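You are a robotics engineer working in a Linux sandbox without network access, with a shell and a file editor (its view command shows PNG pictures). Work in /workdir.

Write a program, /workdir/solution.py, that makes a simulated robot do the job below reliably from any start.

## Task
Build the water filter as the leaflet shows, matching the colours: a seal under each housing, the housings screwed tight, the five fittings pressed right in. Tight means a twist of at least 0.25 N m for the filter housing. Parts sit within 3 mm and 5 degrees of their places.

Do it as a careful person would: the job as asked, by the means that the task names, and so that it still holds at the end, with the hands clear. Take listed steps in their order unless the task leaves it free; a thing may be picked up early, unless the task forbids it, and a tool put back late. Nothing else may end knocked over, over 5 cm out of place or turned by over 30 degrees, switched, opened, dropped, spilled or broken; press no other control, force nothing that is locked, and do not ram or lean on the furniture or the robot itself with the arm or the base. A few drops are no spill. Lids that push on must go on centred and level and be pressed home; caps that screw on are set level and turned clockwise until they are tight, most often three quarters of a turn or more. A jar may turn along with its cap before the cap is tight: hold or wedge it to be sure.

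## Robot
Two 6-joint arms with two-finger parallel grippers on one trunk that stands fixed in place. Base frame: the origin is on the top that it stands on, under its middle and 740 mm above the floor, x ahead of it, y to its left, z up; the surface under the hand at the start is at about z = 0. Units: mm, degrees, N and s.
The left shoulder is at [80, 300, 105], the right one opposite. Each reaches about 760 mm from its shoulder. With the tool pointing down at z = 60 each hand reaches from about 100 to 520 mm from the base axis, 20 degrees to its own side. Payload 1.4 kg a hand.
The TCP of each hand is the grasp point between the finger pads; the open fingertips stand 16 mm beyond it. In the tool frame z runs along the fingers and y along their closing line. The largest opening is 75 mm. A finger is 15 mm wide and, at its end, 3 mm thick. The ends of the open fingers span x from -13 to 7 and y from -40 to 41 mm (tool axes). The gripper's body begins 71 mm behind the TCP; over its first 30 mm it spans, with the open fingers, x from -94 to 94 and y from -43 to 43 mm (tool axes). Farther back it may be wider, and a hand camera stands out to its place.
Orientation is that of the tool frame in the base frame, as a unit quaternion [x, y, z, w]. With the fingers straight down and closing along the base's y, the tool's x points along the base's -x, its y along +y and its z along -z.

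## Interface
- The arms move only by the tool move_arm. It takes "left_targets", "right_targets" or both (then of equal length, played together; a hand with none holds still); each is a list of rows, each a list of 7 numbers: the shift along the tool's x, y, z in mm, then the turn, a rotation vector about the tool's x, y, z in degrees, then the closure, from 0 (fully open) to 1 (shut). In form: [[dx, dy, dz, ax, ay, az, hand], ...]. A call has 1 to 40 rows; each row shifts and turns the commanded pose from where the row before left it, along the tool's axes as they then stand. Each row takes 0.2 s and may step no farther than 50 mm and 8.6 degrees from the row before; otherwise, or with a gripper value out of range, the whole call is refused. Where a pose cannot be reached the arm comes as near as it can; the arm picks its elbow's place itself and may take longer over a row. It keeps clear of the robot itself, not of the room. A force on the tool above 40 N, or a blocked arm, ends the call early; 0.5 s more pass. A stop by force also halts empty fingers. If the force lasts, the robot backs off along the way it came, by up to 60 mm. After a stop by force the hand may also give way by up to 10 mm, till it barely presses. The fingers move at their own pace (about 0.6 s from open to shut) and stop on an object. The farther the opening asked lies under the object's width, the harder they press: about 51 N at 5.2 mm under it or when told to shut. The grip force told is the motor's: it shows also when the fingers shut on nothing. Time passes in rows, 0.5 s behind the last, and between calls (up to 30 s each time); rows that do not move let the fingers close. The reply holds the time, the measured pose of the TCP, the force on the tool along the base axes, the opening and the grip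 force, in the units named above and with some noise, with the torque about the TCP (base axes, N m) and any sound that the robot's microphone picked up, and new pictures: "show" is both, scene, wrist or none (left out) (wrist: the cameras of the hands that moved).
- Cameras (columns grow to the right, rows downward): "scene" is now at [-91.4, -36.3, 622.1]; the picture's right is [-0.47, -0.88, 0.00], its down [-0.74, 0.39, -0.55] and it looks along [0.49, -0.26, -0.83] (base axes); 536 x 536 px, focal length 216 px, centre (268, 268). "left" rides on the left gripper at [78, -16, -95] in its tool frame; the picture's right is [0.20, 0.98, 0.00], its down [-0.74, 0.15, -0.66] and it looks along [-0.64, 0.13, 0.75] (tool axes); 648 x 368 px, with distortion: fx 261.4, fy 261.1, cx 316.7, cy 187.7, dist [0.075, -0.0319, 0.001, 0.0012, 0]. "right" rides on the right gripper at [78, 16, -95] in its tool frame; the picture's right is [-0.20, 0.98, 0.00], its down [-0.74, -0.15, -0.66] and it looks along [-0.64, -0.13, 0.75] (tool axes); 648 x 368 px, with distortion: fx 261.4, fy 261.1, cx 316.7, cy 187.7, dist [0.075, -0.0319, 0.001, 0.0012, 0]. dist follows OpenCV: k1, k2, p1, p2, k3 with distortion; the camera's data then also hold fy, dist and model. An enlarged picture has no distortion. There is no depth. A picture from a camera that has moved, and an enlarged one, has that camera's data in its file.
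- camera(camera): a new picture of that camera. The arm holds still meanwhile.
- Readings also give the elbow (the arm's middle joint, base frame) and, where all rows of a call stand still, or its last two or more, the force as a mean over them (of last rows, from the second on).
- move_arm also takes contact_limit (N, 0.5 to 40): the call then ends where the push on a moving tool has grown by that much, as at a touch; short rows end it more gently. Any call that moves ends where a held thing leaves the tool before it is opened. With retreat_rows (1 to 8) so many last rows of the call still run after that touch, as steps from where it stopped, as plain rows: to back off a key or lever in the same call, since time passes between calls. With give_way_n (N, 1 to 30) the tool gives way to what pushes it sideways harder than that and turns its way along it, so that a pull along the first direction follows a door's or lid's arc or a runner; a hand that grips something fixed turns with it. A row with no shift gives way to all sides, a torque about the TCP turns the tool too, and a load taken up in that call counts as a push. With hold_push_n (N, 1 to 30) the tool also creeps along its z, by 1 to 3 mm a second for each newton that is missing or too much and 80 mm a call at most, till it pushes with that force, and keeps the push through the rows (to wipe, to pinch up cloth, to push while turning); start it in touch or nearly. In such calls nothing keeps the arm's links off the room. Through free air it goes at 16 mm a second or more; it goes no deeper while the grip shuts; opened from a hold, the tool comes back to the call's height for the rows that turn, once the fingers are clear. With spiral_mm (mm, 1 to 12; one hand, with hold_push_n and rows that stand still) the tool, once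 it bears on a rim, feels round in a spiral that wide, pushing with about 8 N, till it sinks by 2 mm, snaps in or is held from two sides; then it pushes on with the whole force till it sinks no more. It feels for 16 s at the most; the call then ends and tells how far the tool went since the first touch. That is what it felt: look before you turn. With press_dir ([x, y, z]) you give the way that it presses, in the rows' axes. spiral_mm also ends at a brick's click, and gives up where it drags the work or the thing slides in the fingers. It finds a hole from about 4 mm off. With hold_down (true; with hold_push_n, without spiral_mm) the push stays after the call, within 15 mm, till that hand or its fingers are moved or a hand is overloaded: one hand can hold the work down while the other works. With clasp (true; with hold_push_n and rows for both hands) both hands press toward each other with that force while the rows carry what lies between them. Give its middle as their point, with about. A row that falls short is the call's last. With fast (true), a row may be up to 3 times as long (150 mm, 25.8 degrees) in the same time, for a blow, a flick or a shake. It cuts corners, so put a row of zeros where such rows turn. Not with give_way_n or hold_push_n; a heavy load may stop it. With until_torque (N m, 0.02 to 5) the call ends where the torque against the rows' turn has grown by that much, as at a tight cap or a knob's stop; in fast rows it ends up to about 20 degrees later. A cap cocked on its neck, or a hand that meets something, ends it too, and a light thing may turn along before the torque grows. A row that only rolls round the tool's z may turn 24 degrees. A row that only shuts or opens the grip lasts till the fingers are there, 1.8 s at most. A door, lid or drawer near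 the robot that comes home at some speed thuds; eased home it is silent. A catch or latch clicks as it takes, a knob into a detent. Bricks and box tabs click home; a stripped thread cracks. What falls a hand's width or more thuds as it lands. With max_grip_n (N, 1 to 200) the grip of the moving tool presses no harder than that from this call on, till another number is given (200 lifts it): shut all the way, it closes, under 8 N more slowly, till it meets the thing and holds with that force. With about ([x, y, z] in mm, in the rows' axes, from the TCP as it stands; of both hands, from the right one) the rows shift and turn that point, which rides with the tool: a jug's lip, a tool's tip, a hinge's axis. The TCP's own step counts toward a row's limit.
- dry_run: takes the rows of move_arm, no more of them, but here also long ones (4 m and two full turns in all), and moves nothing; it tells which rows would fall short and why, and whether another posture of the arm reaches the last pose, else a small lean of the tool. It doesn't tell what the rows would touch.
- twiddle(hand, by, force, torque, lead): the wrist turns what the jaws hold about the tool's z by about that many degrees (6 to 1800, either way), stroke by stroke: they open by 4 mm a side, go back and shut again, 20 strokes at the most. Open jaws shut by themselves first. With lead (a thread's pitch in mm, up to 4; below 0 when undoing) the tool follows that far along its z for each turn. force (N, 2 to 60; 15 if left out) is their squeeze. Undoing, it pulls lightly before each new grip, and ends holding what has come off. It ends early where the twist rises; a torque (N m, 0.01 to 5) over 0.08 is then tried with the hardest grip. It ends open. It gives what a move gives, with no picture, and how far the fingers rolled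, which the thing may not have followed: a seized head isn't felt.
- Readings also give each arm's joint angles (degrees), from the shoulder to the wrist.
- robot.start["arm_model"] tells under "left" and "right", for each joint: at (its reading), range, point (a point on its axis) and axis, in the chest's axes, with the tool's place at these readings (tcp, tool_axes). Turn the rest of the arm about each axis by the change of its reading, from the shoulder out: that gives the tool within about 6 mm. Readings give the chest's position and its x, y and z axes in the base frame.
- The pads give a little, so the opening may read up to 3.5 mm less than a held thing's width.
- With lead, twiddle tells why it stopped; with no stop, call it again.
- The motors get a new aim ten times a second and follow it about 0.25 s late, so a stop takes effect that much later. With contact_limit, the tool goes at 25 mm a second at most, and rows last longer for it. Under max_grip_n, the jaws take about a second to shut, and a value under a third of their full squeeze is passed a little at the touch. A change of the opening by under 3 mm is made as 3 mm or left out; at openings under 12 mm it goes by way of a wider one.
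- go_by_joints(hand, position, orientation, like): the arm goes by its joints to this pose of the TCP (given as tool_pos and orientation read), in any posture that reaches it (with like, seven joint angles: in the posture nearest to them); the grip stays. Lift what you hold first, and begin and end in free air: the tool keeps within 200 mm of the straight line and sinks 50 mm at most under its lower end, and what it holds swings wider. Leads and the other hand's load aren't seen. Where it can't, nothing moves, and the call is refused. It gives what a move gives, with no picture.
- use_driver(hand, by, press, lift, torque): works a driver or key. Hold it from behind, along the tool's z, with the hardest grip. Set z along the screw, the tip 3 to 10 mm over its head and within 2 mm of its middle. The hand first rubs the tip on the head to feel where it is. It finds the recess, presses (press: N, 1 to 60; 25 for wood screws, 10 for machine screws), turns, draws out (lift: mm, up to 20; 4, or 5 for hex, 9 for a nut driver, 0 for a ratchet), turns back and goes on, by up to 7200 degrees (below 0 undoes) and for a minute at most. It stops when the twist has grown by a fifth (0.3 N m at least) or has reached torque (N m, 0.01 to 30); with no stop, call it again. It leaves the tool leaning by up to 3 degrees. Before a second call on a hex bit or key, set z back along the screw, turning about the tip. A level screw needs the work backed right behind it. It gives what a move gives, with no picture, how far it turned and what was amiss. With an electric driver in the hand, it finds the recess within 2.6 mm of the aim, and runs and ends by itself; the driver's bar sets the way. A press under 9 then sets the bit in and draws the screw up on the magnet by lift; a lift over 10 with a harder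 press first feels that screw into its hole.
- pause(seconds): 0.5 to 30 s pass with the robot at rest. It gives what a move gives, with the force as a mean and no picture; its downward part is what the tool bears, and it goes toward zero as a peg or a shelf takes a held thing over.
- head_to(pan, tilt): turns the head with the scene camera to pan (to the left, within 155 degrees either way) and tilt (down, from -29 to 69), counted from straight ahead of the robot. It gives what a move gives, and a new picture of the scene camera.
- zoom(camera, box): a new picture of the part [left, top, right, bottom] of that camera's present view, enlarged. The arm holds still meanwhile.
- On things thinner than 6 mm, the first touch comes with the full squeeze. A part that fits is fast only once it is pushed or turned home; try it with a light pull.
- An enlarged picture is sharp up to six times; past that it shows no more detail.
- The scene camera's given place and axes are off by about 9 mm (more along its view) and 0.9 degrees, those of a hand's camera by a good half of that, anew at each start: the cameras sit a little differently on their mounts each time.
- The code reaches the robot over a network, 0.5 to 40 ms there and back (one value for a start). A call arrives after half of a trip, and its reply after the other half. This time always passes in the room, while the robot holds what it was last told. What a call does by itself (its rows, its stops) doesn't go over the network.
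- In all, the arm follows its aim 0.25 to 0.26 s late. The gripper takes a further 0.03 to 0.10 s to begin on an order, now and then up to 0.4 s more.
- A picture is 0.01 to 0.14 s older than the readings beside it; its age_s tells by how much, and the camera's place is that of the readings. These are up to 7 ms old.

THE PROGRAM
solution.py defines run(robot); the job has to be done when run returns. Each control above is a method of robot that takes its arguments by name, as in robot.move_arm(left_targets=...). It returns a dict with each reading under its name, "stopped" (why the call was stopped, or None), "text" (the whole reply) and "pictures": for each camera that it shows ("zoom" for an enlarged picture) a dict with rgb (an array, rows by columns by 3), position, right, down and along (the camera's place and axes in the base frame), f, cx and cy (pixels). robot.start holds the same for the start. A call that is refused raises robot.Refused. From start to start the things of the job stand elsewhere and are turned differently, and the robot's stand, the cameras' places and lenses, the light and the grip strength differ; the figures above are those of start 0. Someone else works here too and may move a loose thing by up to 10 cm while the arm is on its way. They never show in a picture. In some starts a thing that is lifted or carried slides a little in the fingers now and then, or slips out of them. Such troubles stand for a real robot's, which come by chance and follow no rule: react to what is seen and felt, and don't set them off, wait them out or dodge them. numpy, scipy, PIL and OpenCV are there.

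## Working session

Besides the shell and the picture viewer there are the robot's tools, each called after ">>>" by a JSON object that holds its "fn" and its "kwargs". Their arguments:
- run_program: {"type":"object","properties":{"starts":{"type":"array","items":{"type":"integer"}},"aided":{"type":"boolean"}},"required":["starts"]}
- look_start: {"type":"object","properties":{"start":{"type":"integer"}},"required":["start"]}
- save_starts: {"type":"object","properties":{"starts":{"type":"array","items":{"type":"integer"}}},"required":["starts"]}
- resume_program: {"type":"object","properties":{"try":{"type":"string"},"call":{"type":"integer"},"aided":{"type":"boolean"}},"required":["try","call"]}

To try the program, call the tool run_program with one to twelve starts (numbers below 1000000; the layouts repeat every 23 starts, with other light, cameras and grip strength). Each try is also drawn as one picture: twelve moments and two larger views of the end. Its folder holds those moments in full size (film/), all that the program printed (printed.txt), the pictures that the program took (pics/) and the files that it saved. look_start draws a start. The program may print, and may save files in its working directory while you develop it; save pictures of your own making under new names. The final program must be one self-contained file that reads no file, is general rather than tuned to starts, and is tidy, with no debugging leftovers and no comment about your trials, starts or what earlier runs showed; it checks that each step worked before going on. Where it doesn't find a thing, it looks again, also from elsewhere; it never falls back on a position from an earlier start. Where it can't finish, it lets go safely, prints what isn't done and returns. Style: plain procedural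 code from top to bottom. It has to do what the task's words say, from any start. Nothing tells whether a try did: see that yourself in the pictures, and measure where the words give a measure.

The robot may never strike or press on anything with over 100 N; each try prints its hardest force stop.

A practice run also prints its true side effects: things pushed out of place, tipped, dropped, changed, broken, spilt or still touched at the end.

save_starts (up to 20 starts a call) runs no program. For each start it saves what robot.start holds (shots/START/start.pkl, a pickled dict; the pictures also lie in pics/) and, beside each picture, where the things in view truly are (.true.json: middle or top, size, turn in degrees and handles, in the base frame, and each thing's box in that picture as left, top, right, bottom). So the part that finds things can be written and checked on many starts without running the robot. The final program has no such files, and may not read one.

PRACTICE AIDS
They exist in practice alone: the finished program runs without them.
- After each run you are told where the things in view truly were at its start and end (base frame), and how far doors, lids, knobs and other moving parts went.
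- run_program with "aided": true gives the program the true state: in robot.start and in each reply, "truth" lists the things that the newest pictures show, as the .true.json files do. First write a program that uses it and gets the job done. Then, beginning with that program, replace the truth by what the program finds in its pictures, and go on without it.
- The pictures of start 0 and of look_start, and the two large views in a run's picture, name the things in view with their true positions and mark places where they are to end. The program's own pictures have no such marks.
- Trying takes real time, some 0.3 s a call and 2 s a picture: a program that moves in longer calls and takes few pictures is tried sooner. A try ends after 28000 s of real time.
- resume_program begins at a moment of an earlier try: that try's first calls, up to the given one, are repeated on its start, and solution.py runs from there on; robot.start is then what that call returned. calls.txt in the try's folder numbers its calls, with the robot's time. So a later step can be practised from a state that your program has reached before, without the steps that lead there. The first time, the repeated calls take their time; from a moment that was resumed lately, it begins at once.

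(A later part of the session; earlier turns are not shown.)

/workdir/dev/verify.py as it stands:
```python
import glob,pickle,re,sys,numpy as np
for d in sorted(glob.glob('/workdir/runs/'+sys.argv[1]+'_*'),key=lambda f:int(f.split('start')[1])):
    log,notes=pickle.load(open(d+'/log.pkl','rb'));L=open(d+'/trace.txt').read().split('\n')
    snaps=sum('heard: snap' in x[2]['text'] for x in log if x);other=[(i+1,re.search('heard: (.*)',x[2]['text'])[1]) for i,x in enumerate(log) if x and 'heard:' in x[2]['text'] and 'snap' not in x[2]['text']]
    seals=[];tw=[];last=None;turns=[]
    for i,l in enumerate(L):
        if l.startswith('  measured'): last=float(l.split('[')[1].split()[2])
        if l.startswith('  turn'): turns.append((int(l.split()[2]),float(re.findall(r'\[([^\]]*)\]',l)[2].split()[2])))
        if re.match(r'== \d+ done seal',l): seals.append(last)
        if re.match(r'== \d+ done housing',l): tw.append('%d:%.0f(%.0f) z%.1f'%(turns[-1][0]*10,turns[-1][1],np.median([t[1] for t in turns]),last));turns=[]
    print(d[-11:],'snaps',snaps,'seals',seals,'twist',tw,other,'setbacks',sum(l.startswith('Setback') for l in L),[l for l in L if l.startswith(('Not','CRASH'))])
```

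>>> {"fn": "run_program", "kwargs": {"starts": [72,73,74,75,76,77,78,80,81,82,83,84]}}

```text
start 72: the program ran to its end; ended at 2236 s after 961 calls; force stops 0; side effects: none; picture: runs/054_start72/film.png
truly, at the start (base frame, mm): filter base middle [293.0, -165.0, 27.0], turned -90.0 degrees; seal ring middle [417.0, -74.0, 19.0], turned 89.0 degrees; sediment cartridge middle [160.0, -147.0, 48.0], turned -81.0 degrees; seal ring middle [414.0, -161.0, 19.0], turned 89.0 degrees; carbon cartridge middle [406.0, -3.0, 48.0], turned -75.0 degrees; seal ring middle [412.0, -248.0, 19.0], turned 89.0 degrees; resin cartridge middle [487.0, 49.0, 48.0], turned 32.0 degrees; filter housing middle [226.0, 73.0, 28.0], turned -140.0 degrees; filter housing middle [354.0, 91.0, 53.0], turned 104.0 degrees; filter housing middle [491.0, 158.0, 28.0], turned 145.0 degrees; inlet elbow middle [285.0, -457.0, 8.0], turned 59.0 degrees; drain bung middle [350.0, -469.0, 11.0], turned -59.0 degrees; tap knob middle [396.0, -312.0, 15.0], turned -93.0 degrees; spark plug middle [398.0, 292.0, 38.0], turned 90.0 degrees; pilot nozzle middle [398.0, 250.0, 38.0], turned 90.0 degrees; probe block middle [398.0, 250.0, 12.0], turned -90.0 degrees
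truly, at the end (base frame, mm): filter base middle [293.0, -165.0, 27.0], turned -90.0 degrees; sediment cartridge middle [322.0, -78.0, 78.0], turned -64.0 degrees; seal ring middle [323.0, -79.0, 32.0], turned -133.0 degrees; carbon cartridge middle [323.0, -165.0, 78.0], turned -100.0 degrees; seal ring middle [322.0, -166.0, 32.0], turned -169.0 degrees; resin cartridge middle [323.0, -253.0, 78.0], turned -44.0 degrees; filter housing middle [323.0, -165.0, 88.0], turned -144.0 degrees; filter housing middle [322.0, -78.0, 88.0], turned 104.0 degrees; filter housing middle [323.0, -252.0, 88.0], turned 121.0 degrees; inlet elbow middle [239.0, -57.0, 54.0], turned -90.0 degrees; pressure gauge middle [247.0, -111.0, 52.0], turned -5.0 degrees; drain bung middle [247.0, -165.0, 50.0], turned 99.0 degrees; tap knob middle [247.0, -219.0, 52.0], turned 120.0 degrees; swan spout middle [219.0, -273.0, 101.0], turned -88.0 degrees
the right arm was stopped in row 5 (right hand): the held thing left the tool
the fingers missed the bung
the fingers missed the bung
the bung does not keep still
 calls 961 cpu 431

start 73: the program ran to its end; ended at 1982 s after 922 calls; force stops 0; side effects: none; picture: runs/054_start73/film.png
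truly, at the start (base frame, mm): filter base middle [284.0, -103.0, 27.0], turned 89.0 degrees; seal ring middle [418.0, -38.0, 19.0], turned 89.0 degrees; sediment cartridge middle [545.0, 181.0, 48.0], turned -142.0 degrees; seal ring middle [416.0, -125.0, 19.0], turned 89.0 degrees; carbon cartridge middle [499.0, -107.0, 48.0], turned 161.0 degrees; seal ring middle [415.0, -212.0, 19.0], turned 89.0 degrees; resin cartridge middle [150.0, -27.0, 48.0], turned -9.0 degrees; filter housing middle [148.0, 107.0, 28.0], turned 104.0 degrees; filter housing middle [328.0, 110.0, 28.0], turned -114.0 degrees; filter housing middle [445.0, 140.0, 28.0], turned -94.0 degrees; inlet elbow middle [505.0, -200.0, 8.0], turned 85.0 degrees; pressure gauge middle [431.0, -371.0, 19.0], turned -4.0 degrees; drain bung middle [424.0, -299.0, 11.0], turned 35.0 degrees; swan spout middle [133.0, -378.0, 75.0], turned -84.0 degrees; pilot nozzle middle [398.0, 300.0, 38.0], turned 90.0 degrees; flame probe middle [398.0, 258.0, 38.0], turned 90.0 degrees
truly, at the end (base frame, mm): filter base middle [284.0, -103.0, 27.0], turned 89.0 degrees; seal ring middle [253.0, -189.0, 32.0], turned -99.0 degrees; sediment cartridge middle [252.0, -190.0, 78.0], turned -146.0 degrees; seal ring middle [256.0, -16.0, 32.0], turned -6.0 degrees; carbon cartridge middle [254.0, -102.0, 78.0], turned 66.0 degrees; seal ring middle [254.0, -103.0, 32.0], turned 165.0 degrees; resin cartridge middle [256.0, -15.0, 78.0], turned 33.0 degrees; filter housing middle [254.0, -102.0, 88.0], turned 170.0 degrees; filter housing middle [252.0, -189.0, 88.0], turned -149.0 degrees; filter housing middle [256.0, -15.0, 88.0], turned 43.0 degrees; inlet elbow middle [335.0, -212.0, 54.0], turned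 89.0 degrees; pressure gauge middle [329.0, -158.0, 52.0], turned 13.0 degrees; drain bung middle [330.0, -104.0, 49.0], turned 60.0 degrees; tap knob middle [331.0, -50.0, 52.0], turned 178.0 degrees; swan spout middle [359.0, 5.0, 102.0], turned 90.0 degrees
the housing has caught on the cartridge
the housing has to be brought in anew
the housing has caught on the cartridge
the housing has to be brought in anew
the left arm could not reach a place
 calls 922 cpu 192

start 74: the program ran to its end; ended at 2031 s after 961 calls; force stops 0; side effects: none; picture: runs/054_start74/film.png
truly, at the start (base frame, mm): filter base middle [302.0, -221.0, 27.0], turned -89.0 degrees; seal ring middle [423.0, -127.0, 19.0], turned 90.0 degrees; sediment cartridge middle [432.0, -39.0, 48.0], turned 92.0 degrees; seal ring middle [424.0, -214.0, 19.0], turned 90.0 degrees; carbon cartridge middle [500.0, -153.0, 48.0], turned 125.0 degrees; seal ring middle [425.0, -301.0, 19.0], turned 90.0 degrees; resin cartridge middle [280.0, 93.0, 48.0], turned 108.0 degrees; filter housing middle [145.0, 2.0, 28.0], turned -35.0 degrees; filter housing middle [277.0, 0.0, 53.0], turned 99.0 degrees; filter housing middle [412.0, 86.0, 28.0], turned -4.0 degrees; inlet elbow middle [362.0, -510.0, 8.0], turned -51.0 degrees; pressure gauge middle [485.0, -396.0, 19.0], turned 123.0 degrees; drain bung middle [134.0, -187.0, 11.0], turned -53.0 degrees; tap knob middle [506.0, -222.0, 15.0], turned -31.0 degrees; swan spout middle [124.0, -494.0, 75.0], turned -83.0 degrees; spark plug middle [398.0, 242.0, 38.0], turned 90.0 degrees
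truly, at the end (base frame, mm): filter base middle [302.0, -222.0, 27.0], turned -89.0 degrees; seal ring middle [333.0, -308.0, 33.0], turned 147.0 degrees; sediment cartridge middle [330.0, -134.0, 78.0], turned 3.0 degrees; carbon cartridge middle [332.0, -221.0, 78.0], turned 115.0 degrees; resin cartridge middle [333.0, -308.0, 78.0], turned 29.0 degrees; filter housing middle [332.0, -221.0, 88.0], turned -27.0 degrees; filter housing middle [330.0, -134.0, 88.0], turned 32.0 degrees; filter housing middle [333.0, -308.0, 88.0], turned -152.0 degrees; inlet elbow middle [246.0, -114.0, 54.0], turned -89.0 degrees; pressure gauge middle [255.0, -168.0, 52.0], turned 169.0 degrees; drain bung middle [256.0, -222.0, 49.0], turned 138.0 degrees; tap knob middle [257.0, -276.0, 52.0], turned 89.0 degrees; swan spout middle [230.0, -331.0, 101.0], turned -88.0 degrees
the right hand did not get to its place
the knob is not in its socket
the left arm could not reach a place
 calls 961 cpu 206

start 75: the program ran to its end; ended at 2033 s after 914 calls; force stops 0; side effects: none; picture: runs/054_start75/film.png
truly, at the start (base frame, mm): filter base middle [300.0, -82.0, 27.0], turned -92.0 degrees; seal ring middle [432.0, -42.0, 19.0], turned 88.0 degrees; sediment cartridge middle [176.0, -150.0, 48.0], turned 89.0 degrees; seal ring middle [430.0, -129.0, 19.0], turned 88.0 degrees; carbon cartridge middle [137.0, 150.0, 48.0], turned 60.0 degrees; seal ring middle [428.0, -216.0, 19.0], turned 88.0 degrees; resin cartridge middle [163.0, -215.0, 48.0], turned 52.0 degrees; filter housing middle [157.0, 34.0, 53.0], turned 96.0 degrees; filter housing middle [299.0, 161.0, 28.0], turned 63.0 degrees; filter housing middle [479.0, 109.0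, 28.0], turned -146.0 degrees; inlet elbow middle [512.0, -207.0, 8.0], turned 10.0 degrees; drain bung middle [584.0, -369.0, 11.0], turned -78.0 degrees; tap knob middle [487.0, -332.0, 15.0], turned 71.0 degrees; swan spout middle [213.0, -375.0, 75.0], turned -83.0 degrees; pilot nozzle middle [398.0, 300.0, 38.0], turned 90.0 degrees; flame probe middle [398.0, 258.0, 38.0], turned 90.0 degrees
truly, at the end (base frame, mm): filter base middle [300.0, -82.0, 27.0], turned -92.0 degrees; sediment cartridge middle [333.0, 3.0, 78.0], turned 121.0 degrees; seal ring middle [330.0, -83.0, 32.0], turned 114.0 degrees; carbon cartridge middle [330.0, -82.0, 78.0], turned -15.0 degrees; seal ring middle [333.0, 4.0, 33.0], turned 44.0 degrees; resin cartridge middle [327.0, -170.0, 78.0], turned -33.0 degrees; filter housing middle [333.0, 4.0, 88.0], turned 65.0 degrees; filter housing middle [327.0, -170.0, 88.0], turned -114.0 degrees; filter housing middle [330.0, -83.0, 88.0], turned 175.0 degrees; inlet elbow middle [250.0, 28.0, 54.0], turned -93.0 degrees; pressure gauge middle [256.0, -27.0, 52.0], turned 110.0 degrees; drain bung middle [254.0, -81.0, 49.0], turned -151.0 degrees; tap knob middle [252.0, -134.0, 52.0], turned -137.0 degrees; swan spout middle [224.0, -187.0, 101.0], turned -91.0 degrees
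the right arm could not reach a place
 calls 914 cpu 306

start 76: the program ran to its end; ended at 1910 s after 905 calls; force stops 0; side effects: none; picture: runs/054_start76/film.png
truly, at the start (base frame, mm): filter base middle [290.0, -123.0, 27.0], turned -89.0 degrees; seal ring middle [468.0, 9.0, 19.0], turned 90.0 degrees; sediment cartridge middle [151.0, -32.0, 48.0], turned -78.0 degrees; seal ring middle [468.0, -78.0, 19.0], turned 90.0 degrees; carbon cartridge middle [89.0, -5.0, 48.0], turned 149.0 degrees; seal ring middle [469.0, -165.0, 19.0], turned 90.0 degrees; resin cartridge middle [330.0, 87.0, 48.0], turned 114.0 degrees; filter housing middle [154.0, 157.0, 28.0], turned 16.0 degrees; filter housing middle [292.0, 187.0, 28.0], turned 175.0 degrees; filter housing middle [425.0, 132.0, 28.0], turned -90.0 degrees; inlet elbow middle [486.0, -290.0, 8.0], turned -68.0 degrees; pressure gauge middle [532.0, -360.0, 19.0], turned -109.0 degrees; drain bung middle [126.0, -217.0, 11.0], turned 13.0 degrees; tap knob middle [311.0, -418.0, 15.0], turned -7.0 degrees; swan spout middle [232.0, -358.0, 75.0], turned -92.0 degrees; pilot nozzle middle [398.0, 300.0, 38.0], turned 90.0 degrees
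truly, at the end (base frame, mm): filter base middle [289.0, -123.0, 27.0], turned -89.0 degrees; seal ring middle [321.0, -209.0, 32.0], turned -81.0 degrees; sediment cartridge middle [318.0, -35.0, 78.0], turned -40.0 degrees; seal ring middle [319.0, -122.0, 32.0], turned -72.0 degrees; carbon cartridge middle [319.0, -123.0, 78.0], turned 77.0 degrees; seal ring middle [317.0, -35.0, 32.0], turned -172.0 degrees; resin cartridge middle [321.0, -209.0, 78.0], turned 84.0 degrees; filter housing middle [319.0, -122.0, 88.0], turned 174.0 degrees; filter housing middle [321.0, -209.0, 88.0], turned -31.0 degrees; filter housing middle [318.0, -35.0, 88.0], turned 153.0 degrees; inlet elbow middle [234.0, -15.0, 54.0], turned -91.0 degrees; pressure gauge middle [242.0, -70.0, 52.0], turned -62.0 degrees; drain bung middle [243.0, -124.0, 49.0], turned 124.0 degrees; tap knob middle [244.0, -177.0, 52.0], turned 105.0 degrees; swan spout middle [217.0, -231.0, 101.0], turned -90.0 degrees
the elbow is not in its socket
 calls 905 cpu 213

start 77: the program ran to its end; ended at 2050 s after 894 calls; force stops 0; side effects: none; picture: runs/054_start77/film.png
truly, at the start (base frame, mm): filter base middle [218.0, -122.0, 27.0], turned 100.0 degrees; seal ring middle [416.0, -32.0, 19.0], turned 87.0 degrees; sediment cartridge middle [286.0, 68.0, 48.0], turned -26.0 degrees; seal ring middle [411.0, -118.0, 19.0], turned 87.0 degrees; carbon cartridge middle [376.0, 60.0, 48.0], turned 9.0 degrees; seal ring middle [406.0, -205.0, 19.0], turned 87.0 degrees; resin cartridge middle [464.0, 203.0, 48.0], turned 88.0 degrees; filter housing middle [197.0, 192.0, 28.0], turned 10.0 degrees; filter housing middle [313.0, 169.0, 28.0], turned -119.0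 degrees; filter housing middle [450.0, 110.0, 53.0], turned 93.0 degrees; inlet elbow middle [510.0, -409.0, 8.0], turned -46.0 degrees; pressure gauge middle [358.0, -422.0, 19.0], turned 69.0 degrees; drain bung middle [341.0, -170.0, 11.0], turned 72.0 degrees; tap knob middle [425.0, -421.0, 15.0], turned 11.0 degrees; swan spout middle [258.0, -360.0, 75.0], turned -90.0 degrees; pilot nozzle middle [398.0, 300.0, 38.0], turned 90.0 degrees
truly, at the end (base frame, mm): filter base middle [218.0, -122.0, 27.0], turned 100.0 degrees; sediment cartridge middle [203.0, -213.0, 78.0], turned -168.0 degrees; seal ring middle [189.0, -126.0, 32.0], turned 156.0 degrees; carbon cartridge middle [188.0, -126.0, 78.0], turned -1.0 degrees; seal ring middle [173.0, -41.0, 32.0], turned 114.0 degrees; resin cartridge middle [173.0, -41.0, 78.0], turned -29.0 degrees; filter housing middle [203.0, -213.0, 88.0], turned -150.0 degrees; filter housing middle [188.0, -127.0, 88.0], turned -3.0 degrees; filter housing middle [173.0, -41.0, 88.0], turned -7.0 degrees; inlet elbow middle [289.0, -219.0, 54.0], turned 100.0 degrees; pressure gauge middle [272.0, -167.0, 52.0], turned 22.0 degrees; drain bung middle [263.0, -114.0, 49.0], turned -18.0 degrees; tap knob middle [254.0, -61.0, 52.0], turned -156.0 degrees; swan spout middle [272.0, -1.0, 101.0], turned 101.0 degrees
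 calls 894 cpu 298

start 78: the program ran to its end; ended at 3489 s after 1107 calls; force stops 0; side effects: none; picture: runs/054_start78/film.png
truly, at the start (base frame, mm): filter base middle [293.0, -165.0, 27.0], turned -90.0 degrees; seal ring middle [426.0, -78.0, 19.0], turned 90.0 degrees; sediment cartridge middle [502.0, 168.0, 48.0], turned 16.0 degrees; seal ring middle [426.0, -165.0, 19.0], turned 90.0 degrees; carbon cartridge middle [478.0, 18.0, 48.0], turned -82.0 degrees; seal ring middle [426.0, -252.0, 19.0], turned 90.0 degrees; resin cartridge middle [135.0, -63.0, 48.0], turned 61.0 degrees; filter housing middle [246.0, 99.0, 28.0], turned 23.0 degrees; filter housing middle [412.0, 10.0, 28.0], turned 90.0 degrees; filter housing middle [428.0, 109.0, 53.0], turned 100.0 degrees; inlet elbow middle [207.0, -339.0, 8.0], turned -61.0 degrees; pressure gauge middle [493.0, -314.0, 19.0], turned -64.0 degrees; drain bung middle [514.0, -150.0, 11.0], turned -80.0 degrees; tap knob middle [505.0, -236.0, 15.0], turned 68.0 degrees; swan spout middle [276.0, -427.0, 75.0], turned -99.0 degrees; spark plug middle [398.0, 292.0, 38.0], turned 90.0 degrees
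truly, at the end (base frame, mm): filter base middle [298.0, -153.0, 27.0], turned -91.0 degrees; seal ring middle [329.0, -68.0, 33.0], turned -128.0 degrees; sediment cartridge middle [502.0, 168.0, 48.0], turned 16.0 degrees; seal ring middle [329.0, -154.0, 38.0], turned 114.0 degrees; carbon cartridge middle [478.0, 18.0, 48.0], turned -82.0 degrees; resin cartridge middle [135.0, -63.0, 48.0], turned 61.0 degrees; filter housing middle [246.0, 99.0, 28.0], turned 23.0 degrees; filter housing middle [412.0, 11.0, 28.0], turned 70.0 degrees; filter housing middle [428.0, 109.0, 53.0], turned 100.0 degrees; inlet elbow middle [207.0, -339.0, 8.0], turned -61.0 degrees; pressure gauge middle [493.0, -314.0, 19.0], turned -64.0 degrees; drain bung middle [514.0, -150.0, 11.0], turned -80.0 degrees; tap knob middle [505.0, -236.0, 15.0], turned 68.0 degrees; swan spout middle [276.0, -427.0, 75.0], turned -99.0 degrees
the right arm was stopped in row 8 (right hand): the held thing left the tool
the seal has slipped out
the right arm was stopped in row 26 (right hand): the held thing left the tool
the seal has slipped out
the fingers missed the seal
the right arm was stopped in row 7 (right hand): the held thing left the tool
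Not done: the seal at the orange seat
 calls 1107 cpu 572

start 80: the program ran to its end; ended at 1689 s after 802 calls; force stops 0; side effects: none; picture: runs/054_start80/film.png
truly, at the start (base frame, mm): filter base middle [273.0, -119.0, 27.0], turned 86.0 degrees; seal ring middle [421.0, -11.0, 19.0], turned 90.0 degrees; sediment cartridge middle [141.0, -137.0, 48.0], turned -39.0 degrees; seal ring middle [421.0, -98.0, 19.0], turned 90.0 degrees; carbon cartridge middle [461.0, 101.0, 48.0], turned 177.0 degrees; seal ring middle [421.0, -185.0, 19.0], turned 90.0 degrees; resin cartridge middle [501.0, -54.0, 48.0], turned 35.0 degrees; filter housing middle [109.0, 77.0, 28.0], turned 64.0 degrees; filter housing middle [257.0, 160.0, 53.0], turned 115.0 degrees; filter housing middle [365.0, 129.0, 28.0], turned 110.0 degrees; inlet elbow middle [392.0, -412.0, 8.0], turned 39.0 degrees; pressure gauge middle [500.0, -272.0, 19.0], turned -32.0 degrees; drain bung middle [498.0, -179.0, 11.0], turned 47.0 degrees; tap knob middle [559.0, -389.0, 15.0], turned 50.0 degrees; swan spout middle [258.0, -360.0, 75.0], turned -90.0 degrees; pilot nozzle middle [398.0, 300.0, 38.0], turned 90.0 degrees
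truly, at the end (base frame, mm): filter base middle [272.0, -118.0, 27.0], turned 85.0 degrees; seal ring middle [235.0, -203.0, 32.0], turned -64.0 degrees; sediment cartridge middle [235.0, -203.0, 78.0], turned -152.0 degrees; seal ring middle [242.0, -115.0, 32.0], turned 174.0 degrees; carbon cartridge middle [242.0, -116.0, 78.0], turned 164.0 degrees; resin cartridge middle [249.0, -30.0, 78.0], turned -64.0 degrees; filter housing middle [242.0, -116.0, 88.0], turned 175.0 degrees; filter housing middle [249.0, -29.0, 88.0], turned 104.0 degrees; filter housing middle [235.0, -202.0, 88.0], turned -172.0 degrees; inlet elbow middle [316.0, -230.0, 54.0], turned 86.0 degrees; pressure gauge middle [313.0, -176.0, 52.0], turned 105.0 degrees; drain bung middle [318.0, -122.0, 49.0], turned -81.0 degrees; tap knob middle [322.0, -68.0, 52.0], turned -66.0 degrees; swan spout middle [354.0, -16.0, 101.0], turned 86.0 degrees
the left arm was stopped in row 40 (left hand): the arm was blocked (upper arm on something outside)
 calls 802 cpu 152

start 81: the program ran to its end; ended at 2097 s after 950 calls; force stops 0; side effects: none; picture: runs/054_start81/film.png
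truly, at the start (base frame, mm): filter base middle [298.0, -150.0, 27.0], turned -93.0 degrees; seal ring middle [426.0, -78.0, 19.0], turned 90.0 degrees; sediment cartridge middle [506.0, 73.0, 48.0], turned 111.0 degrees; seal ring middle [426.0, -165.0, 19.0], turned 90.0 degrees; carbon cartridge middle [265.0, 59.0, 48.0], turned 130.0 degrees; seal ring middle [426.0, -252.0, 19.0], turned 90.0 degrees; resin cartridge middle [112.0, -155.0, 48.0], turned 12.0 degrees; filter housing middle [126.0, -33.0, 28.0], turned 165.0 degrees; filter housing middle [430.0, 46.0, 28.0], turned 95.0 degrees; filter housing middle [544.0, 155.0, 28.0], turned -162.0 degrees; inlet elbow middle [426.0, -429.0, 8.0], turned 69.0 degrees; pressure gauge middle [495.0, -274.0, 19.0], turned -99.0 degrees; drain bung middle [190.0, -197.0, 11.0], turned 71.0 degrees; tap knob middle [503.0, -179.0, 15.0], turned -128.0 degrees; spark plug middle [398.0, 292.0, 38.0], turned 90.0 degrees; pilot nozzle middle [398.0, 250.0, 38.0], turned 90.0 degrees
truly, at the end (base frame, mm): filter base middle [298.0, -151.0, 27.0], turned -93.0 degrees; seal ring middle [323.0, -238.0, 32.0], turned -98.0 degrees; sediment cartridge middle [333.0, -65.0, 78.0], turned 55.0 degrees; seal ring middle [332.0, -65.0, 32.0], turned 23.0 degrees; carbon cartridge middle [327.0, -153.0, 78.0], turned -130.0 degrees; resin cartridge middle [323.0, -239.0, 78.0], turned -27.0 degrees; filter housing middle [323.0, -239.0, 88.0], turned -157.0 degrees; filter housing middle [328.0, -152.0, 88.0], turned 105.0 degrees; filter housing middle [333.0, -65.0, 88.0], turned 176.0 degrees; inlet elbow middle [250.0, -40.0, 54.0], turned -94.0 degrees; pressure gauge middle [255.0, -94.0, 52.0], turned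 -45.0 degrees; drain bung middle [252.0, -148.0, 49.0], turned -169.0 degrees; tap knob middle [249.0, -202.0, 52.0], turned 178.0 degrees; swan spout middle [217.0, -254.0, 101.0], turned -93.0 degrees
the right arm was stopped in row 22 (right hand): the held thing left the tool
the seal has slipped out
the seal has dropped into its seat
the gauge did not come along
 calls 950 cpu 280

start 82: the program ran to its end; ended at 2122 s after 938 calls; force stops 0; side effects: none; picture: runs/054_start82/film.png
truly, at the start (base frame, mm): filter base middle [215.0, -94.0, 27.0], turned 178.0 degrees; seal ring middle [436.0, -13.0, 19.0], turned 91.0 degrees; sediment cartridge middle [398.0, 71.0, 48.0], turned -138.0 degrees; seal ring middle [438.0, -100.0, 19.0], turned 91.0 degrees; carbon cartridge middle [494.0, 102.0, 48.0], turned -139.0 degrees; seal ring middle [440.0, -187.0, 19.0], turned 91.0 degrees; resin cartridge middle [324.0, 68.0, 48.0], turned 56.0 degrees; filter housing middle [119.0, 154.0, 28.0], turned -145.0 degrees; filter housing middle [239.0, 65.0, 53.0], turned 121.0 degrees; filter housing middle [501.0, 190.0, 28.0], turned 22.0 degrees; inlet elbow middle [322.0, -409.0, 8.0], turned 10.0 degrees; pressure gauge middle [173.0, -274.0, 19.0], turned -111.0 degrees; drain bung middle [390.0, -404.0, 11.0], turned 36.0 degrees; tap knob middle [463.0, -425.0, 15.0], turned -38.0 degrees; swan spout middle [286.0, -355.0, 75.0], turned -84.0 degrees; pilot nozzle middle [398.0, 300.0, 38.0], turned 90.0 degrees
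truly, at the end (base frame, mm): filter base middle [215.0, -94.0, 27.0], turned 178.0 degrees; seal ring middle [126.0, -120.0, 32.0], turned -86.0 degrees; sediment cartridge middle [301.0, -127.0, 78.0], turned 135.0 degrees; seal ring middle [215.0, -124.0, 32.0], turned 20.0 degrees; carbon cartridge middle [214.0, -124.0, 78.0], turned -178.0 degrees; seal ring middle [300.0, -127.0, 32.0], turned 168.0 degrees; resin cartridge middle [127.0, -120.0, 78.0], turned -75.0 degrees; filter housing middle [127.0, -120.0, 88.0], turned 74.0 degrees; filter housing middle [301.0, -127.0, 88.0], turned 64.0 degrees; filter housing middle [214.0, -124.0, 88.0], turned 133.0 degrees; inlet elbow middle [325.0, -45.0, 54.0], turned 178.0 degrees; pressure gauge middle [271.0, -50.0, 52.0], turned 37.0 degrees; drain bung middle [217.0, -48.0, 49.0], turned -4.0 degrees; tap knob middle [163.0, -45.0, 52.0], turned 29.0 degrees; swan spout middle [110.0, -15.0, 101.0], turned 179.0 degrees
the right arm could not reach a place
the fingers missed the housing
 calls 938 cpu 303

start 83: the program ran to its end; ended at 2015 s after 936 calls; force stops 0; side effects: none; picture: runs/054_start83/film.png
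truly, at the start (base frame, mm): filter base middle [303.0, -120.0, 27.0], turned -88.0 degrees; seal ring middle [449.0, -57.0, 19.0], turned 92.0 degrees; sediment cartridge middle [511.0, 216.0, 48.0], turned -23.0 degrees; seal ring middle [452.0, -144.0, 19.0], turned 92.0 degrees; carbon cartridge middle [398.0, 120.0, 48.0], turned 88.0 degrees; seal ring middle [454.0, -231.0, 19.0], turned 92.0 degrees; resin cartridge middle [101.0, 124.0, 48.0], turned -78.0 degrees; filter housing middle [262.0, 88.0, 28.0], turned -35.0 degrees; filter housing middle [285.0, 179.0, 28.0], turned 174.0 degrees; filter housing middle [492.0, 95.0, 28.0], turned 89.0 degrees; inlet elbow middle [167.0, -295.0, 8.0], turned 179.0 degrees; pressure gauge middle [147.0, -42.0, 19.0], turned 142.0 degrees; drain bung middle [149.0, -208.0, 11.0], turned 130.0 degrees; tap knob middle [238.0, -311.0, 15.0], turned -7.0 degrees; swan spout middle [270.0, -362.0, 75.0], turned -96.0 degrees; pilot nozzle middle [398.0, 300.0, 38.0], turned 90.0 degrees
truly, at the end (base frame, mm): filter base middle [303.0, -120.0, 27.0], turned -88.0 degrees; seal ring middle [333.0, -120.0, 32.0], turned 61.0 degrees; sediment cartridge middle [330.0, -32.0, 78.0], turned -118.0 degrees; seal ring middle [337.0, -205.0, 32.0], turned -40.0 degrees; carbon cartridge middle [333.0, -119.0, 78.0], turned 93.0 degrees; seal ring middle [329.0, -32.0, 32.0], turned 66.0 degrees; resin cartridge middle [336.0, -206.0, 78.0], turned -139.0 degrees; filter housing middle [333.0, -119.0, 88.0], turned 175.0 degrees; filter housing middle [337.0, -206.0, 88.0], turned -67.0 degrees; filter housing middle [330.0, -32.0, 88.0], turned 74.0 degrees; inlet elbow middle [245.0, -14.0, 54.0], turned -89.0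 degrees; pressure gauge middle [255.0, -68.0, 52.0], turned 21.0 degrees; drain bung middle [257.0, -122.0, 49.0], turned -158.0 degrees; tap knob middle [260.0, -176.0, 52.0], turned 152.0 degrees; swan spout middle [234.0, -230.0, 101.0], turned -88.0 degrees
the housing has slid in the fingers
the housing has to be brought in anew
the housing has caught on the cartridge
the housing has to be brought in anew
 calls 936 cpu 214

start 84: the program ran to its end; ended at 1935 s after 919 calls; force stops 0; side effects: none; picture: runs/054_start84/film.png
truly, at the start (base frame, mm): filter base middle [293.0, -115.0, 27.0], turned -90.0 degrees; seal ring middle [428.0, -34.0, 19.0], turned 87.0 degrees; sediment cartridge middle [165.0, 54.0, 48.0], turned -97.0 degrees; seal ring middle [423.0, -120.0, 19.0], turned 87.0 degrees; carbon cartridge middle [105.0, -11.0, 48.0], turned -17.0 degrees; seal ring middle [417.0, -207.0, 19.0], turned 87.0 degrees; resin cartridge middle [122.0, -114.0, 48.0], turned -163.0 degrees; filter housing middle [261.0, 174.0, 28.0], turned 69.0 degrees; filter housing middle [373.0, 93.0, 28.0], turned -178.0 degrees; filter housing middle [489.0, 183.0, 28.0], turned -109.0 degrees; inlet elbow middle [176.0, -297.0, 8.0], turned -154.0 degrees; pressure gauge middle [441.0, -373.0, 27.0], turned 10.0 degrees; drain bung middle [185.0, -122.0, 11.0], turned -10.0 degrees; tap knob middle [502.0, -257.0, 15.0], turned -71.0 degrees; swan spout middle [231.0, -377.0, 75.0], turned -89.0 degrees; pilot nozzle middle [398.0, 300.0, 38.0], turned 90.0 degrees
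truly, at the end (base frame, mm): filter base middle [291.0, -115.0, 27.0], turned -90.0 degrees; sediment cartridge middle [320.0, -28.0, 78.0], turned 146.0 degrees; seal ring middle [321.0, -202.0, 32.0], turned 37.0 degrees; carbon cartridge middle [321.0, -115.0, 78.0], turned -34.0 degrees; seal ring middle [320.0, -28.0, 33.0], turned 82.0 degrees; resin cartridge middle [322.0, -203.0, 78.0], turned 176.0 degrees; filter housing middle [321.0, -115.0, 88.0], turned 170.0 degrees; filter housing middle [321.0, -202.0, 88.0], turned -9.0 degrees; filter housing middle [321.0, -28.0, 88.0], turned -46.0 degrees; inlet elbow middle [238.0, -7.0, 54.0], turned -90.0 degrees; pressure gauge middle [245.0, -61.0, 52.0], turned 124.0 degrees; drain bung middle [245.0, -115.0, 49.0], turned 150.0 degrees; tap knob middle [245.0, -169.0, 52.0], turned 136.0 degrees; swan spout middle [218.0, -224.0, 102.0], turned -89.0 degrees
something is in the way of the housing
a place is out of reach
the housing has caught on the cartridge
the housing has to be brought in anew
the left hand did not get to its place
the left hand did not get to its place
 calls 919 cpu 189
```

```bash
cd /workdir && python dev/verify.py 054; grep -v '^  turn' runs/054_start78/trace.txt | cut -c1-170 | grep -v '^  search\|^  found 1[0-9] ' | head -120
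```

```text
054_start72 snaps 5 seals [0.9, 1.1, 0.7] twist ['1090:59(9) z2.9', '1110:52(8) z3.8', '1100:112(9) z3.1'] [] setbacks 4 []
054_start73 snaps 5 seals [1.1, 1.1, 1.4] twist ['1090:92(9) z4.5', '1090:64(9) z4.8', '1100:57(9) z4.4'] [] setbacks 5 []
054_start74 snaps 5 seals [1.3, 1.6, 1.8] twist ['1090:55(8) z4.2', '1090:51(8) z4.2', '1090:47(8) z3.4'] [] setbacks 3 []
054_start75 snaps 5 seals [2.3, 1.7, 1.3] twist ['1090:62(9) z5.2', '1090:51(7) z5.0', '1090:54(8) z3.9'] [] setbacks 1 []
054_start76 snaps 5 seals [1.4, 1.1, 0.9] twist ['1090:74(8) z5.0', '1090:69(8) z4.3', '1090:57(9) z4.5'] [] setbacks 1 []
054_start77 snaps 5 seals [1.5, 1.7, 2.1] twist ['1090:66(8) z5.1', '1090:58(8) z4.3', '1080:48(8) z4.4'] [] setbacks 0 []
054_start78 snaps 0 seals [1.8, -0.9] twist [] [(84, 'thud')] setbacks 44 ['Not done: the seal at the orange seat', 'Not done: the yellow at the yellow seat', 'Not done: the black at the black seat', 'Not done: the orange at the orange seat', 'Not done: the housing at the yellow seat', 'Not done: the housing at the black seat', 'Not done: the housing at the orange seat', 'Not done: the bung at the red seat', 'Not done: the gauge at the black seat', 'Not done: the elbow at the blue seat', 'Not done: the spout at the grey seat', 'Not done: the knob at the green seat', 'Not done: the elbow at the blue seat', 'Not done: the spout at the grey seat']
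054_start80 snaps 5 seals [1.1, 1.6, 1.0] twist ['1100:119(9) z6.3', '1100:80(8) z4.3', '1090:51(8) z5.1'] [] setbacks 1 []
054_start81 snaps 5 seals [0.6, 0.9, 0.4] twist ['1090:87(9) z4.7', '1090:75(8) z4.5', '1110:100(9) z2.6'] [] setbacks 4 []
054_start82 snaps 5 seals [0.5, 0.7, 0.6] twist ['1090:54(8) z4.1', '1100:61(9) z3.9', '1090:101(8) z2.9'] [] setbacks 2 []
054_start83 snaps 5 seals [1.4, 1.5, 1.4] twist ['1090:72(8) z4.4', '1090:56(7) z4.4', '1120:119(9) z3.4'] [] setbacks 4 []
054_start84 snaps 5 seals [1.4, 1.6, 1.5] twist ['1090:51(7) z4.4', '1090:50(9) z4.6', '1110:99(10) z3.8'] [] setbacks 10 []
  ends 12 0.32 mouth [260.3  95.2  28.3]
  ends 12 0.02 bottom [442.5 105.6  52.9]
  mark 14 right 0 0.82 [-3.8 -9.3 -6.2  1.8 -0.6  1.1]
  mark 16 right 0 0.80 [-10.7  -3.    1.3   0.2   1.1   0. ]
  mark 18 right 0 0.73 [ 0.7 -0.6 -0.   0.7  0.  -0.2]
  mark 20 right 0 0.82 [ 0.6 -0.4 -1.3  0.  -0.4  0.1]
  mark 22 right 0 0.83 [ 0.2 -1.1 -0.6 -0.3 -0.1  0.1]
  mark 24 right 0 0.79 [ 0.2 -3.2 -0.4 -0.3  0.4  0. ]
  mark 26 right 0 0.82 [ 1.3  0.6  0.5 -0.3 -0.1 -0. ]
  mark 28 right 0 0.83 [ 0.4 -0.2  0.  -0.3 -0.  -0. ]
  mark 30 right 1 0.61 [-9.4 -2.  -2.4  0.1  0.4 -0.2]
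  mark 32 right 1 0.95 [-13.8  -0.1  -1.   -0.    0.1   0. ]
  mark 34 right 1 0.90 [-5.3 -0.3 -1.4 -0.4  0.1 -0. ]
  mark 36 right 1 0.88 [-1.9  0.6 -0.8  0.1  0.5 -0.1]
calibrated right 36 12 [np.float64(62.60901649955806)]
  mark 39 left 0 0.84 [21.   1.4  2.2 -1.  -3.   0.7]
  mark 41 left 0 0.82 [ 2.1  0.   1.  -0.3 -0.3  0.6]
  mark 43 left 0 0.82 [-1.5 -0.7  0.6 -0.5 -0.1 -0.1]
  mark 45 left 0 0.80 [ 0.3 -3.9 -0.1 -0.3 -0.2 -0.1]
  mark 47 left 0 0.82 [-0.4  2.  -2.8  0.2  0.   0.4]
  mark 49 left 0 0.79 [-1.2  0.4 -0.7 -0.4  0.3  0.1]
  mark 51 left 0 0.75 [ 0.8  0.5 -1.8 -0.  -0.6  0.4]
  mark 53 left 0 0.80 [-0.1 -0.  -0.1 -0.7  0.1 -0.1]
calibrated left 53 8 [np.float64(76.16968058687901)]
rack [-0.1 -3.3  0.2  0.1 -0.1 -0. ]
== 53 prepared cpu 29 t 131
PLAN 54 seal -0.0 right [ 421.8 -163.5   18.2]   [-0.  0. -1.] [  0. -26.  18.] [  0   0 -28]
  travel 55 7.3 [-0.3  1.4  1.2]
  seen 58 seal 0.83 0.98 [ 418.5 -163.3   22.6] [-3.3  0.2  4.3] [-0. -0.  1.] 4.2
  at 60 [ 0.4  0.7 -1.6] [ 0.  -0.2  0.6]
  grip 62 4.8 4.7 [ 0.5 -2.8  0.5] [-2.  -2.6  7.4]
STOP 63  [2.4 0.6 0.2] [ 24.5  35.3 -18.9  69.8  -0.6  10.4] [ 0.1 -0.6 -0.6  0.6  0.7  0.1]
Setback: the right arm was stopped in row 8 (right hand): the held thing left the tool
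   at 63 ['complete', 'mount', 'bring', 'fetch', 'pick', 'lift', 'drive', 'send']
  held 64 0.66 [ 4.3  2.4 22. ] 2.6 0.0
Setback: the seal has slipped out
   at 64 ['check_hold']
  found 74 seal 0.73 [ 418.5 -160.6   18.3] [0. 0. 1.]
PLAN 74 seal -0.0 right [ 420.  -250.1   18.4]   [-0.  0. -1.] [  0. -26.  18.] [  0   0 -28]
  seen 77 seal 0.87 1.00 [ 419.4 -251.2   20.3] [-0.6 -1.2  1.8] [-0.  0.  1.] 1.8
  at 79 [ 1.1 -0.3 -1.2] [-0.4 -0.4  4.2]
  grip 81 5.2 4.7 [ 1.5 -2.1 -0.3] [-2.1 -1.1  7.5]
  held 83 0.64 [ 4.6  0.9 -0.1] 1.6 5.2
SEAT 83 seal 0.2 240
== 83 held seal cpu 36 t 184
STOP 84  [-0.5  0.1  0.8] [ 48.    7.9  17.8  61.2  -1.1 -98. ] [ 16.7   6.6  17.3  -0.5  -2.1 -72.1]
Setback: the right arm was stopped in row 26 (right hand): the held thing left the tool
   at 84 ['complete', 'mount', 'bring', 'travel', 'drive', 'send']
  held 85 0.07 [-0.9  0.   0. ] 4.7 0.0
Setback: the seal has slipped out
   at 85 ['check_hold']
  found 95 seal 0.67 [ 378.8 -155.6   41.1] [-0.4 -0.   0.9]
PLAN 95 seal -0.0 right [ 378.8 -155.6   41.1]   [-0.  0. -1.] [  0. -26.  18.] [  0   0 -28]
  seen 98 seal 0.45 0.60 [ 389.7 -155.5   33.5] [11.   0.1 -7.7] [-0.4 -0.   0.9] -7.1
  seen 100 seal 0.49 0.51 [ 389.1 -155.7   40.5] [10.4 -0.1 -0.6] [-0.3 -0.1  0.9] 0.9
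  at 104 [ 1.1  0.6 -0.5] [-0.9 -0.1  1.5]
  grip 106 0.0 4.7 [-2.8 -1.1  5.4] [-2.  -0.9  0.5]
Setback: the fingers missed the seal
   at 108 ['complete', 'mount', 'bring', 'fetch', 'pick']
PLAN 110 seal 0.6 right [421.7 -76.3  18.2]   [-0.  0. -1.] [  0. -26.  18.] [  0   0 -28]
  seen 112 seal 0.78 0.91 [420.8 -75.6  22.8] [-1.   0.6  4.6] [ 0. -0.  1.] 4.9
  at 114 [-1.   0.6 -1.7] [1.  0.6 2.9]
  grip 116 4.8 4.7 [-1.  -2.9 -0.8] [ 0.3 -1.4  6.8]
  held 118 0.65 [ 0.1  1.  -0.3] 2.0 4.8
SEAT 118 seal 0.1 180
== 118 held seal cpu 60 t 260
  held 120 0.60 [ 2.7  0.7 -0.2] 0.6 4.8
  off 120 base 0.77 [0.  1.5 2.1] [-1.4 -0.9 29.6] [-0.2 -0.9] [ 0.9 -0.5  0.9]
  held 122 0.65 [-0.2 -0.2  0.9] 1.4 4.8
  off 122 base 0.76 [0.3 1.5 2.4] [-1.3  0.1 20.1] [-0.  -1.4] [-0.4 -2.1  0. ]
  held 125 0.62 [-0.3 -0.6  0.1] 2.6 4.8
  off 125 base 0.79 [0.  1.6 1.9] [-0.5 -0.5 14.4] [2.3 1.4] [0.4 0.3 5.5]
  measured 128 0.85 base 0.86 [   1.7   -0.8    1.8   -0.2    0.1 -174.2] True
== 128 mounted seal cpu 61 t 276
== 128 done seal cpu 61 t 276
PLAN 129 seal 2.0 right [ 389.1 -155.7   39.6]   [-0.  0. -1.] [ 0. 26. 18.] [  0   0 -28]
  seen 133 seal 0.89 0.99 [ 396.8 -160.4   21.5] [  7.7  -4.7 -18.1] [-0.5 -0.   0.9] 5.7
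PLAN 134 seal 0.5 right [ 418.5 -160.6   18.3]   [-0.  0. -1.] [ 0. 26. 18.] [  0   0 -28]
  seen 136 seal 0.84 0.96 [ 418.8 -159.5   19.2] [0.3 1.1 0.9] [-0. -0.  1.] 0.6
  at 139 [-0.3 -0.8 -3.3] [1.3 2.4 5.3]
  grip 141 4.8 4.7 [-0.4  0.2 -2.6] [0.2 1.4 9.4]
STOP 142  [ 0.4  1.3 -2.5] [ 25.6  34.3 -16.2  68.2  -0.7 -63.7] [-0.1 -0.5 -1.8  1.8  0.3 -0.2]
Setback: the right arm was stopped in row 7 (right hand): the held thing left the tool
   at 142 ['complete', 'mount', 'bring', 'fetch', 'pick', 'lift', 'drive', 'send']
  held 143 0.49 [-0.   2.2 14. ] 2.9 0.0
Setback: the seal has slipped out
   at 143 ['check_hold']
PLAN 167 seal 2.0 right [ 396.8 -160.4   15.8]   [-0.  0. -1.] [  0. -26.  18.] [  0   0 -28]
  seen 170 seal 0.81 0.99 [ 396.9 -159.7   20.4] [0.1 0.7 4.6] [-0.6  0.1  0.8] 2.4
  at 173 [ 0.  -1.2  1. ] [-1.2 -0.4  0.4]
  grip 175 5.5 4.7 [ 0.9 -1.5  3.5] [-1.1  0.9  0.8]
  held 177 0.64 [-1.2  1.6  0.4] 3.1 5.5
SEAT 177 seal 1.0 15
== 177 held seal cpu 101 t 419
  held 179 0.64 [-0.4  0.   0.1] 0.2 5.5
  off 179 base 0.76 [ 0.8 -0.4  1.4] [ 0.4 -0.4 29.4] [ 0.1 -0. ] [2.7 1.  1.5]
  held 181 0.67 [ 0.5 -0.  -0.1] 0.1 5.5
  off 181 base 0.79 [ 0.4 -0.5  0.7] [ 2.2 -0.2 25.5] [-0.5 -0.1] [2.2 0.2 0.7]
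  held 184 0.66 [ 1.2  0.  -0.2] 0.1 5.5
  off 184 base 0.78 [ 0.5 -0.5  0. ] [-0.1  0.8 19.9] [-0.  -0.6] [0.2 1.4 9.2]
  MISS 185 next [ 0.7 -0.3  0. ] [-0.   0.3  0. ]
  held 187 0.66 [-1.1 -0.1  0.2] 0.1 5.5
  off 187 base 0.78 [ 0.5 -0.8  0.7] [ 0.4  0.9 21.1] [ 0.2 -0.4] [-2.7 -1.  -1.3]
  held 190 0.67 [-0.2  0.   0. ] 0.0 5.5
  off 190 base 0.77 [ 0.5 -0.4  0.2] [ 1.  -0.6 19.8] [-0.1 -0.2] [ 2.9 -0.5  9.4]
  MISS 191 next [0.3 2.1 0. ] [0.1 0.2 0. ]
  held 193 0.64 [ 0.2 -0.1  0.1] 0.1 5.5
  off 193 base 0.77 [ 0.4 -0.5  0.8] [-0.8  1.5 20.3] [-0.  0.] [-2.3 -2.1 -0.8]
  held 196 0.66 [-0.1  0.  -0.1] 0.1 5.5
  off 196 base 0.77 [ 0.5 -0.5  0.4] [-0.4  2.3 19.7] [ 0.2 -0.2] [ 0.9 -0.9  9.6]
  MISS 197 next [1.8 1.4 0. ] [-0.2  0.2  0. ]
  held 199 0.67 [-0.2  0.1 -0. ] 0.1 5.5
  off 199 base 0.77 [ 0.3 -1.1  0.2] [ 1.4  1.5 20.9] [ 0.3 -0.3] [-4.  -1.  -1.3]
  held 202 0.63 [-2.   1.1  0.1] 5.3 5.5
  off 202 base 0.74 [ 0.3 -0.7  0.2] [ 3.3  0.7 15.2] [4.7 1.2] [0.  1.4 2.1]
  MISS 203 next [-1.4  0.3  0. ] [ 0.4 -0.   0. ]
  measured 206 0.43 base 0.76 [-0.4  1.8  2.4  0.1 -0.  12.7] True
  measured 208 0.22 base 0.78 [-0.6  0.6  2.5  0.1  0.   8. ] True
  measured 210 0.20 base 0.78 [-0.   0.1  8.1 -0.1 -0.   8.2] True
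  measured 212 0.27 base 0.82 [ 0.3 -0.1  7.   0.  -0.   7.6] True
```

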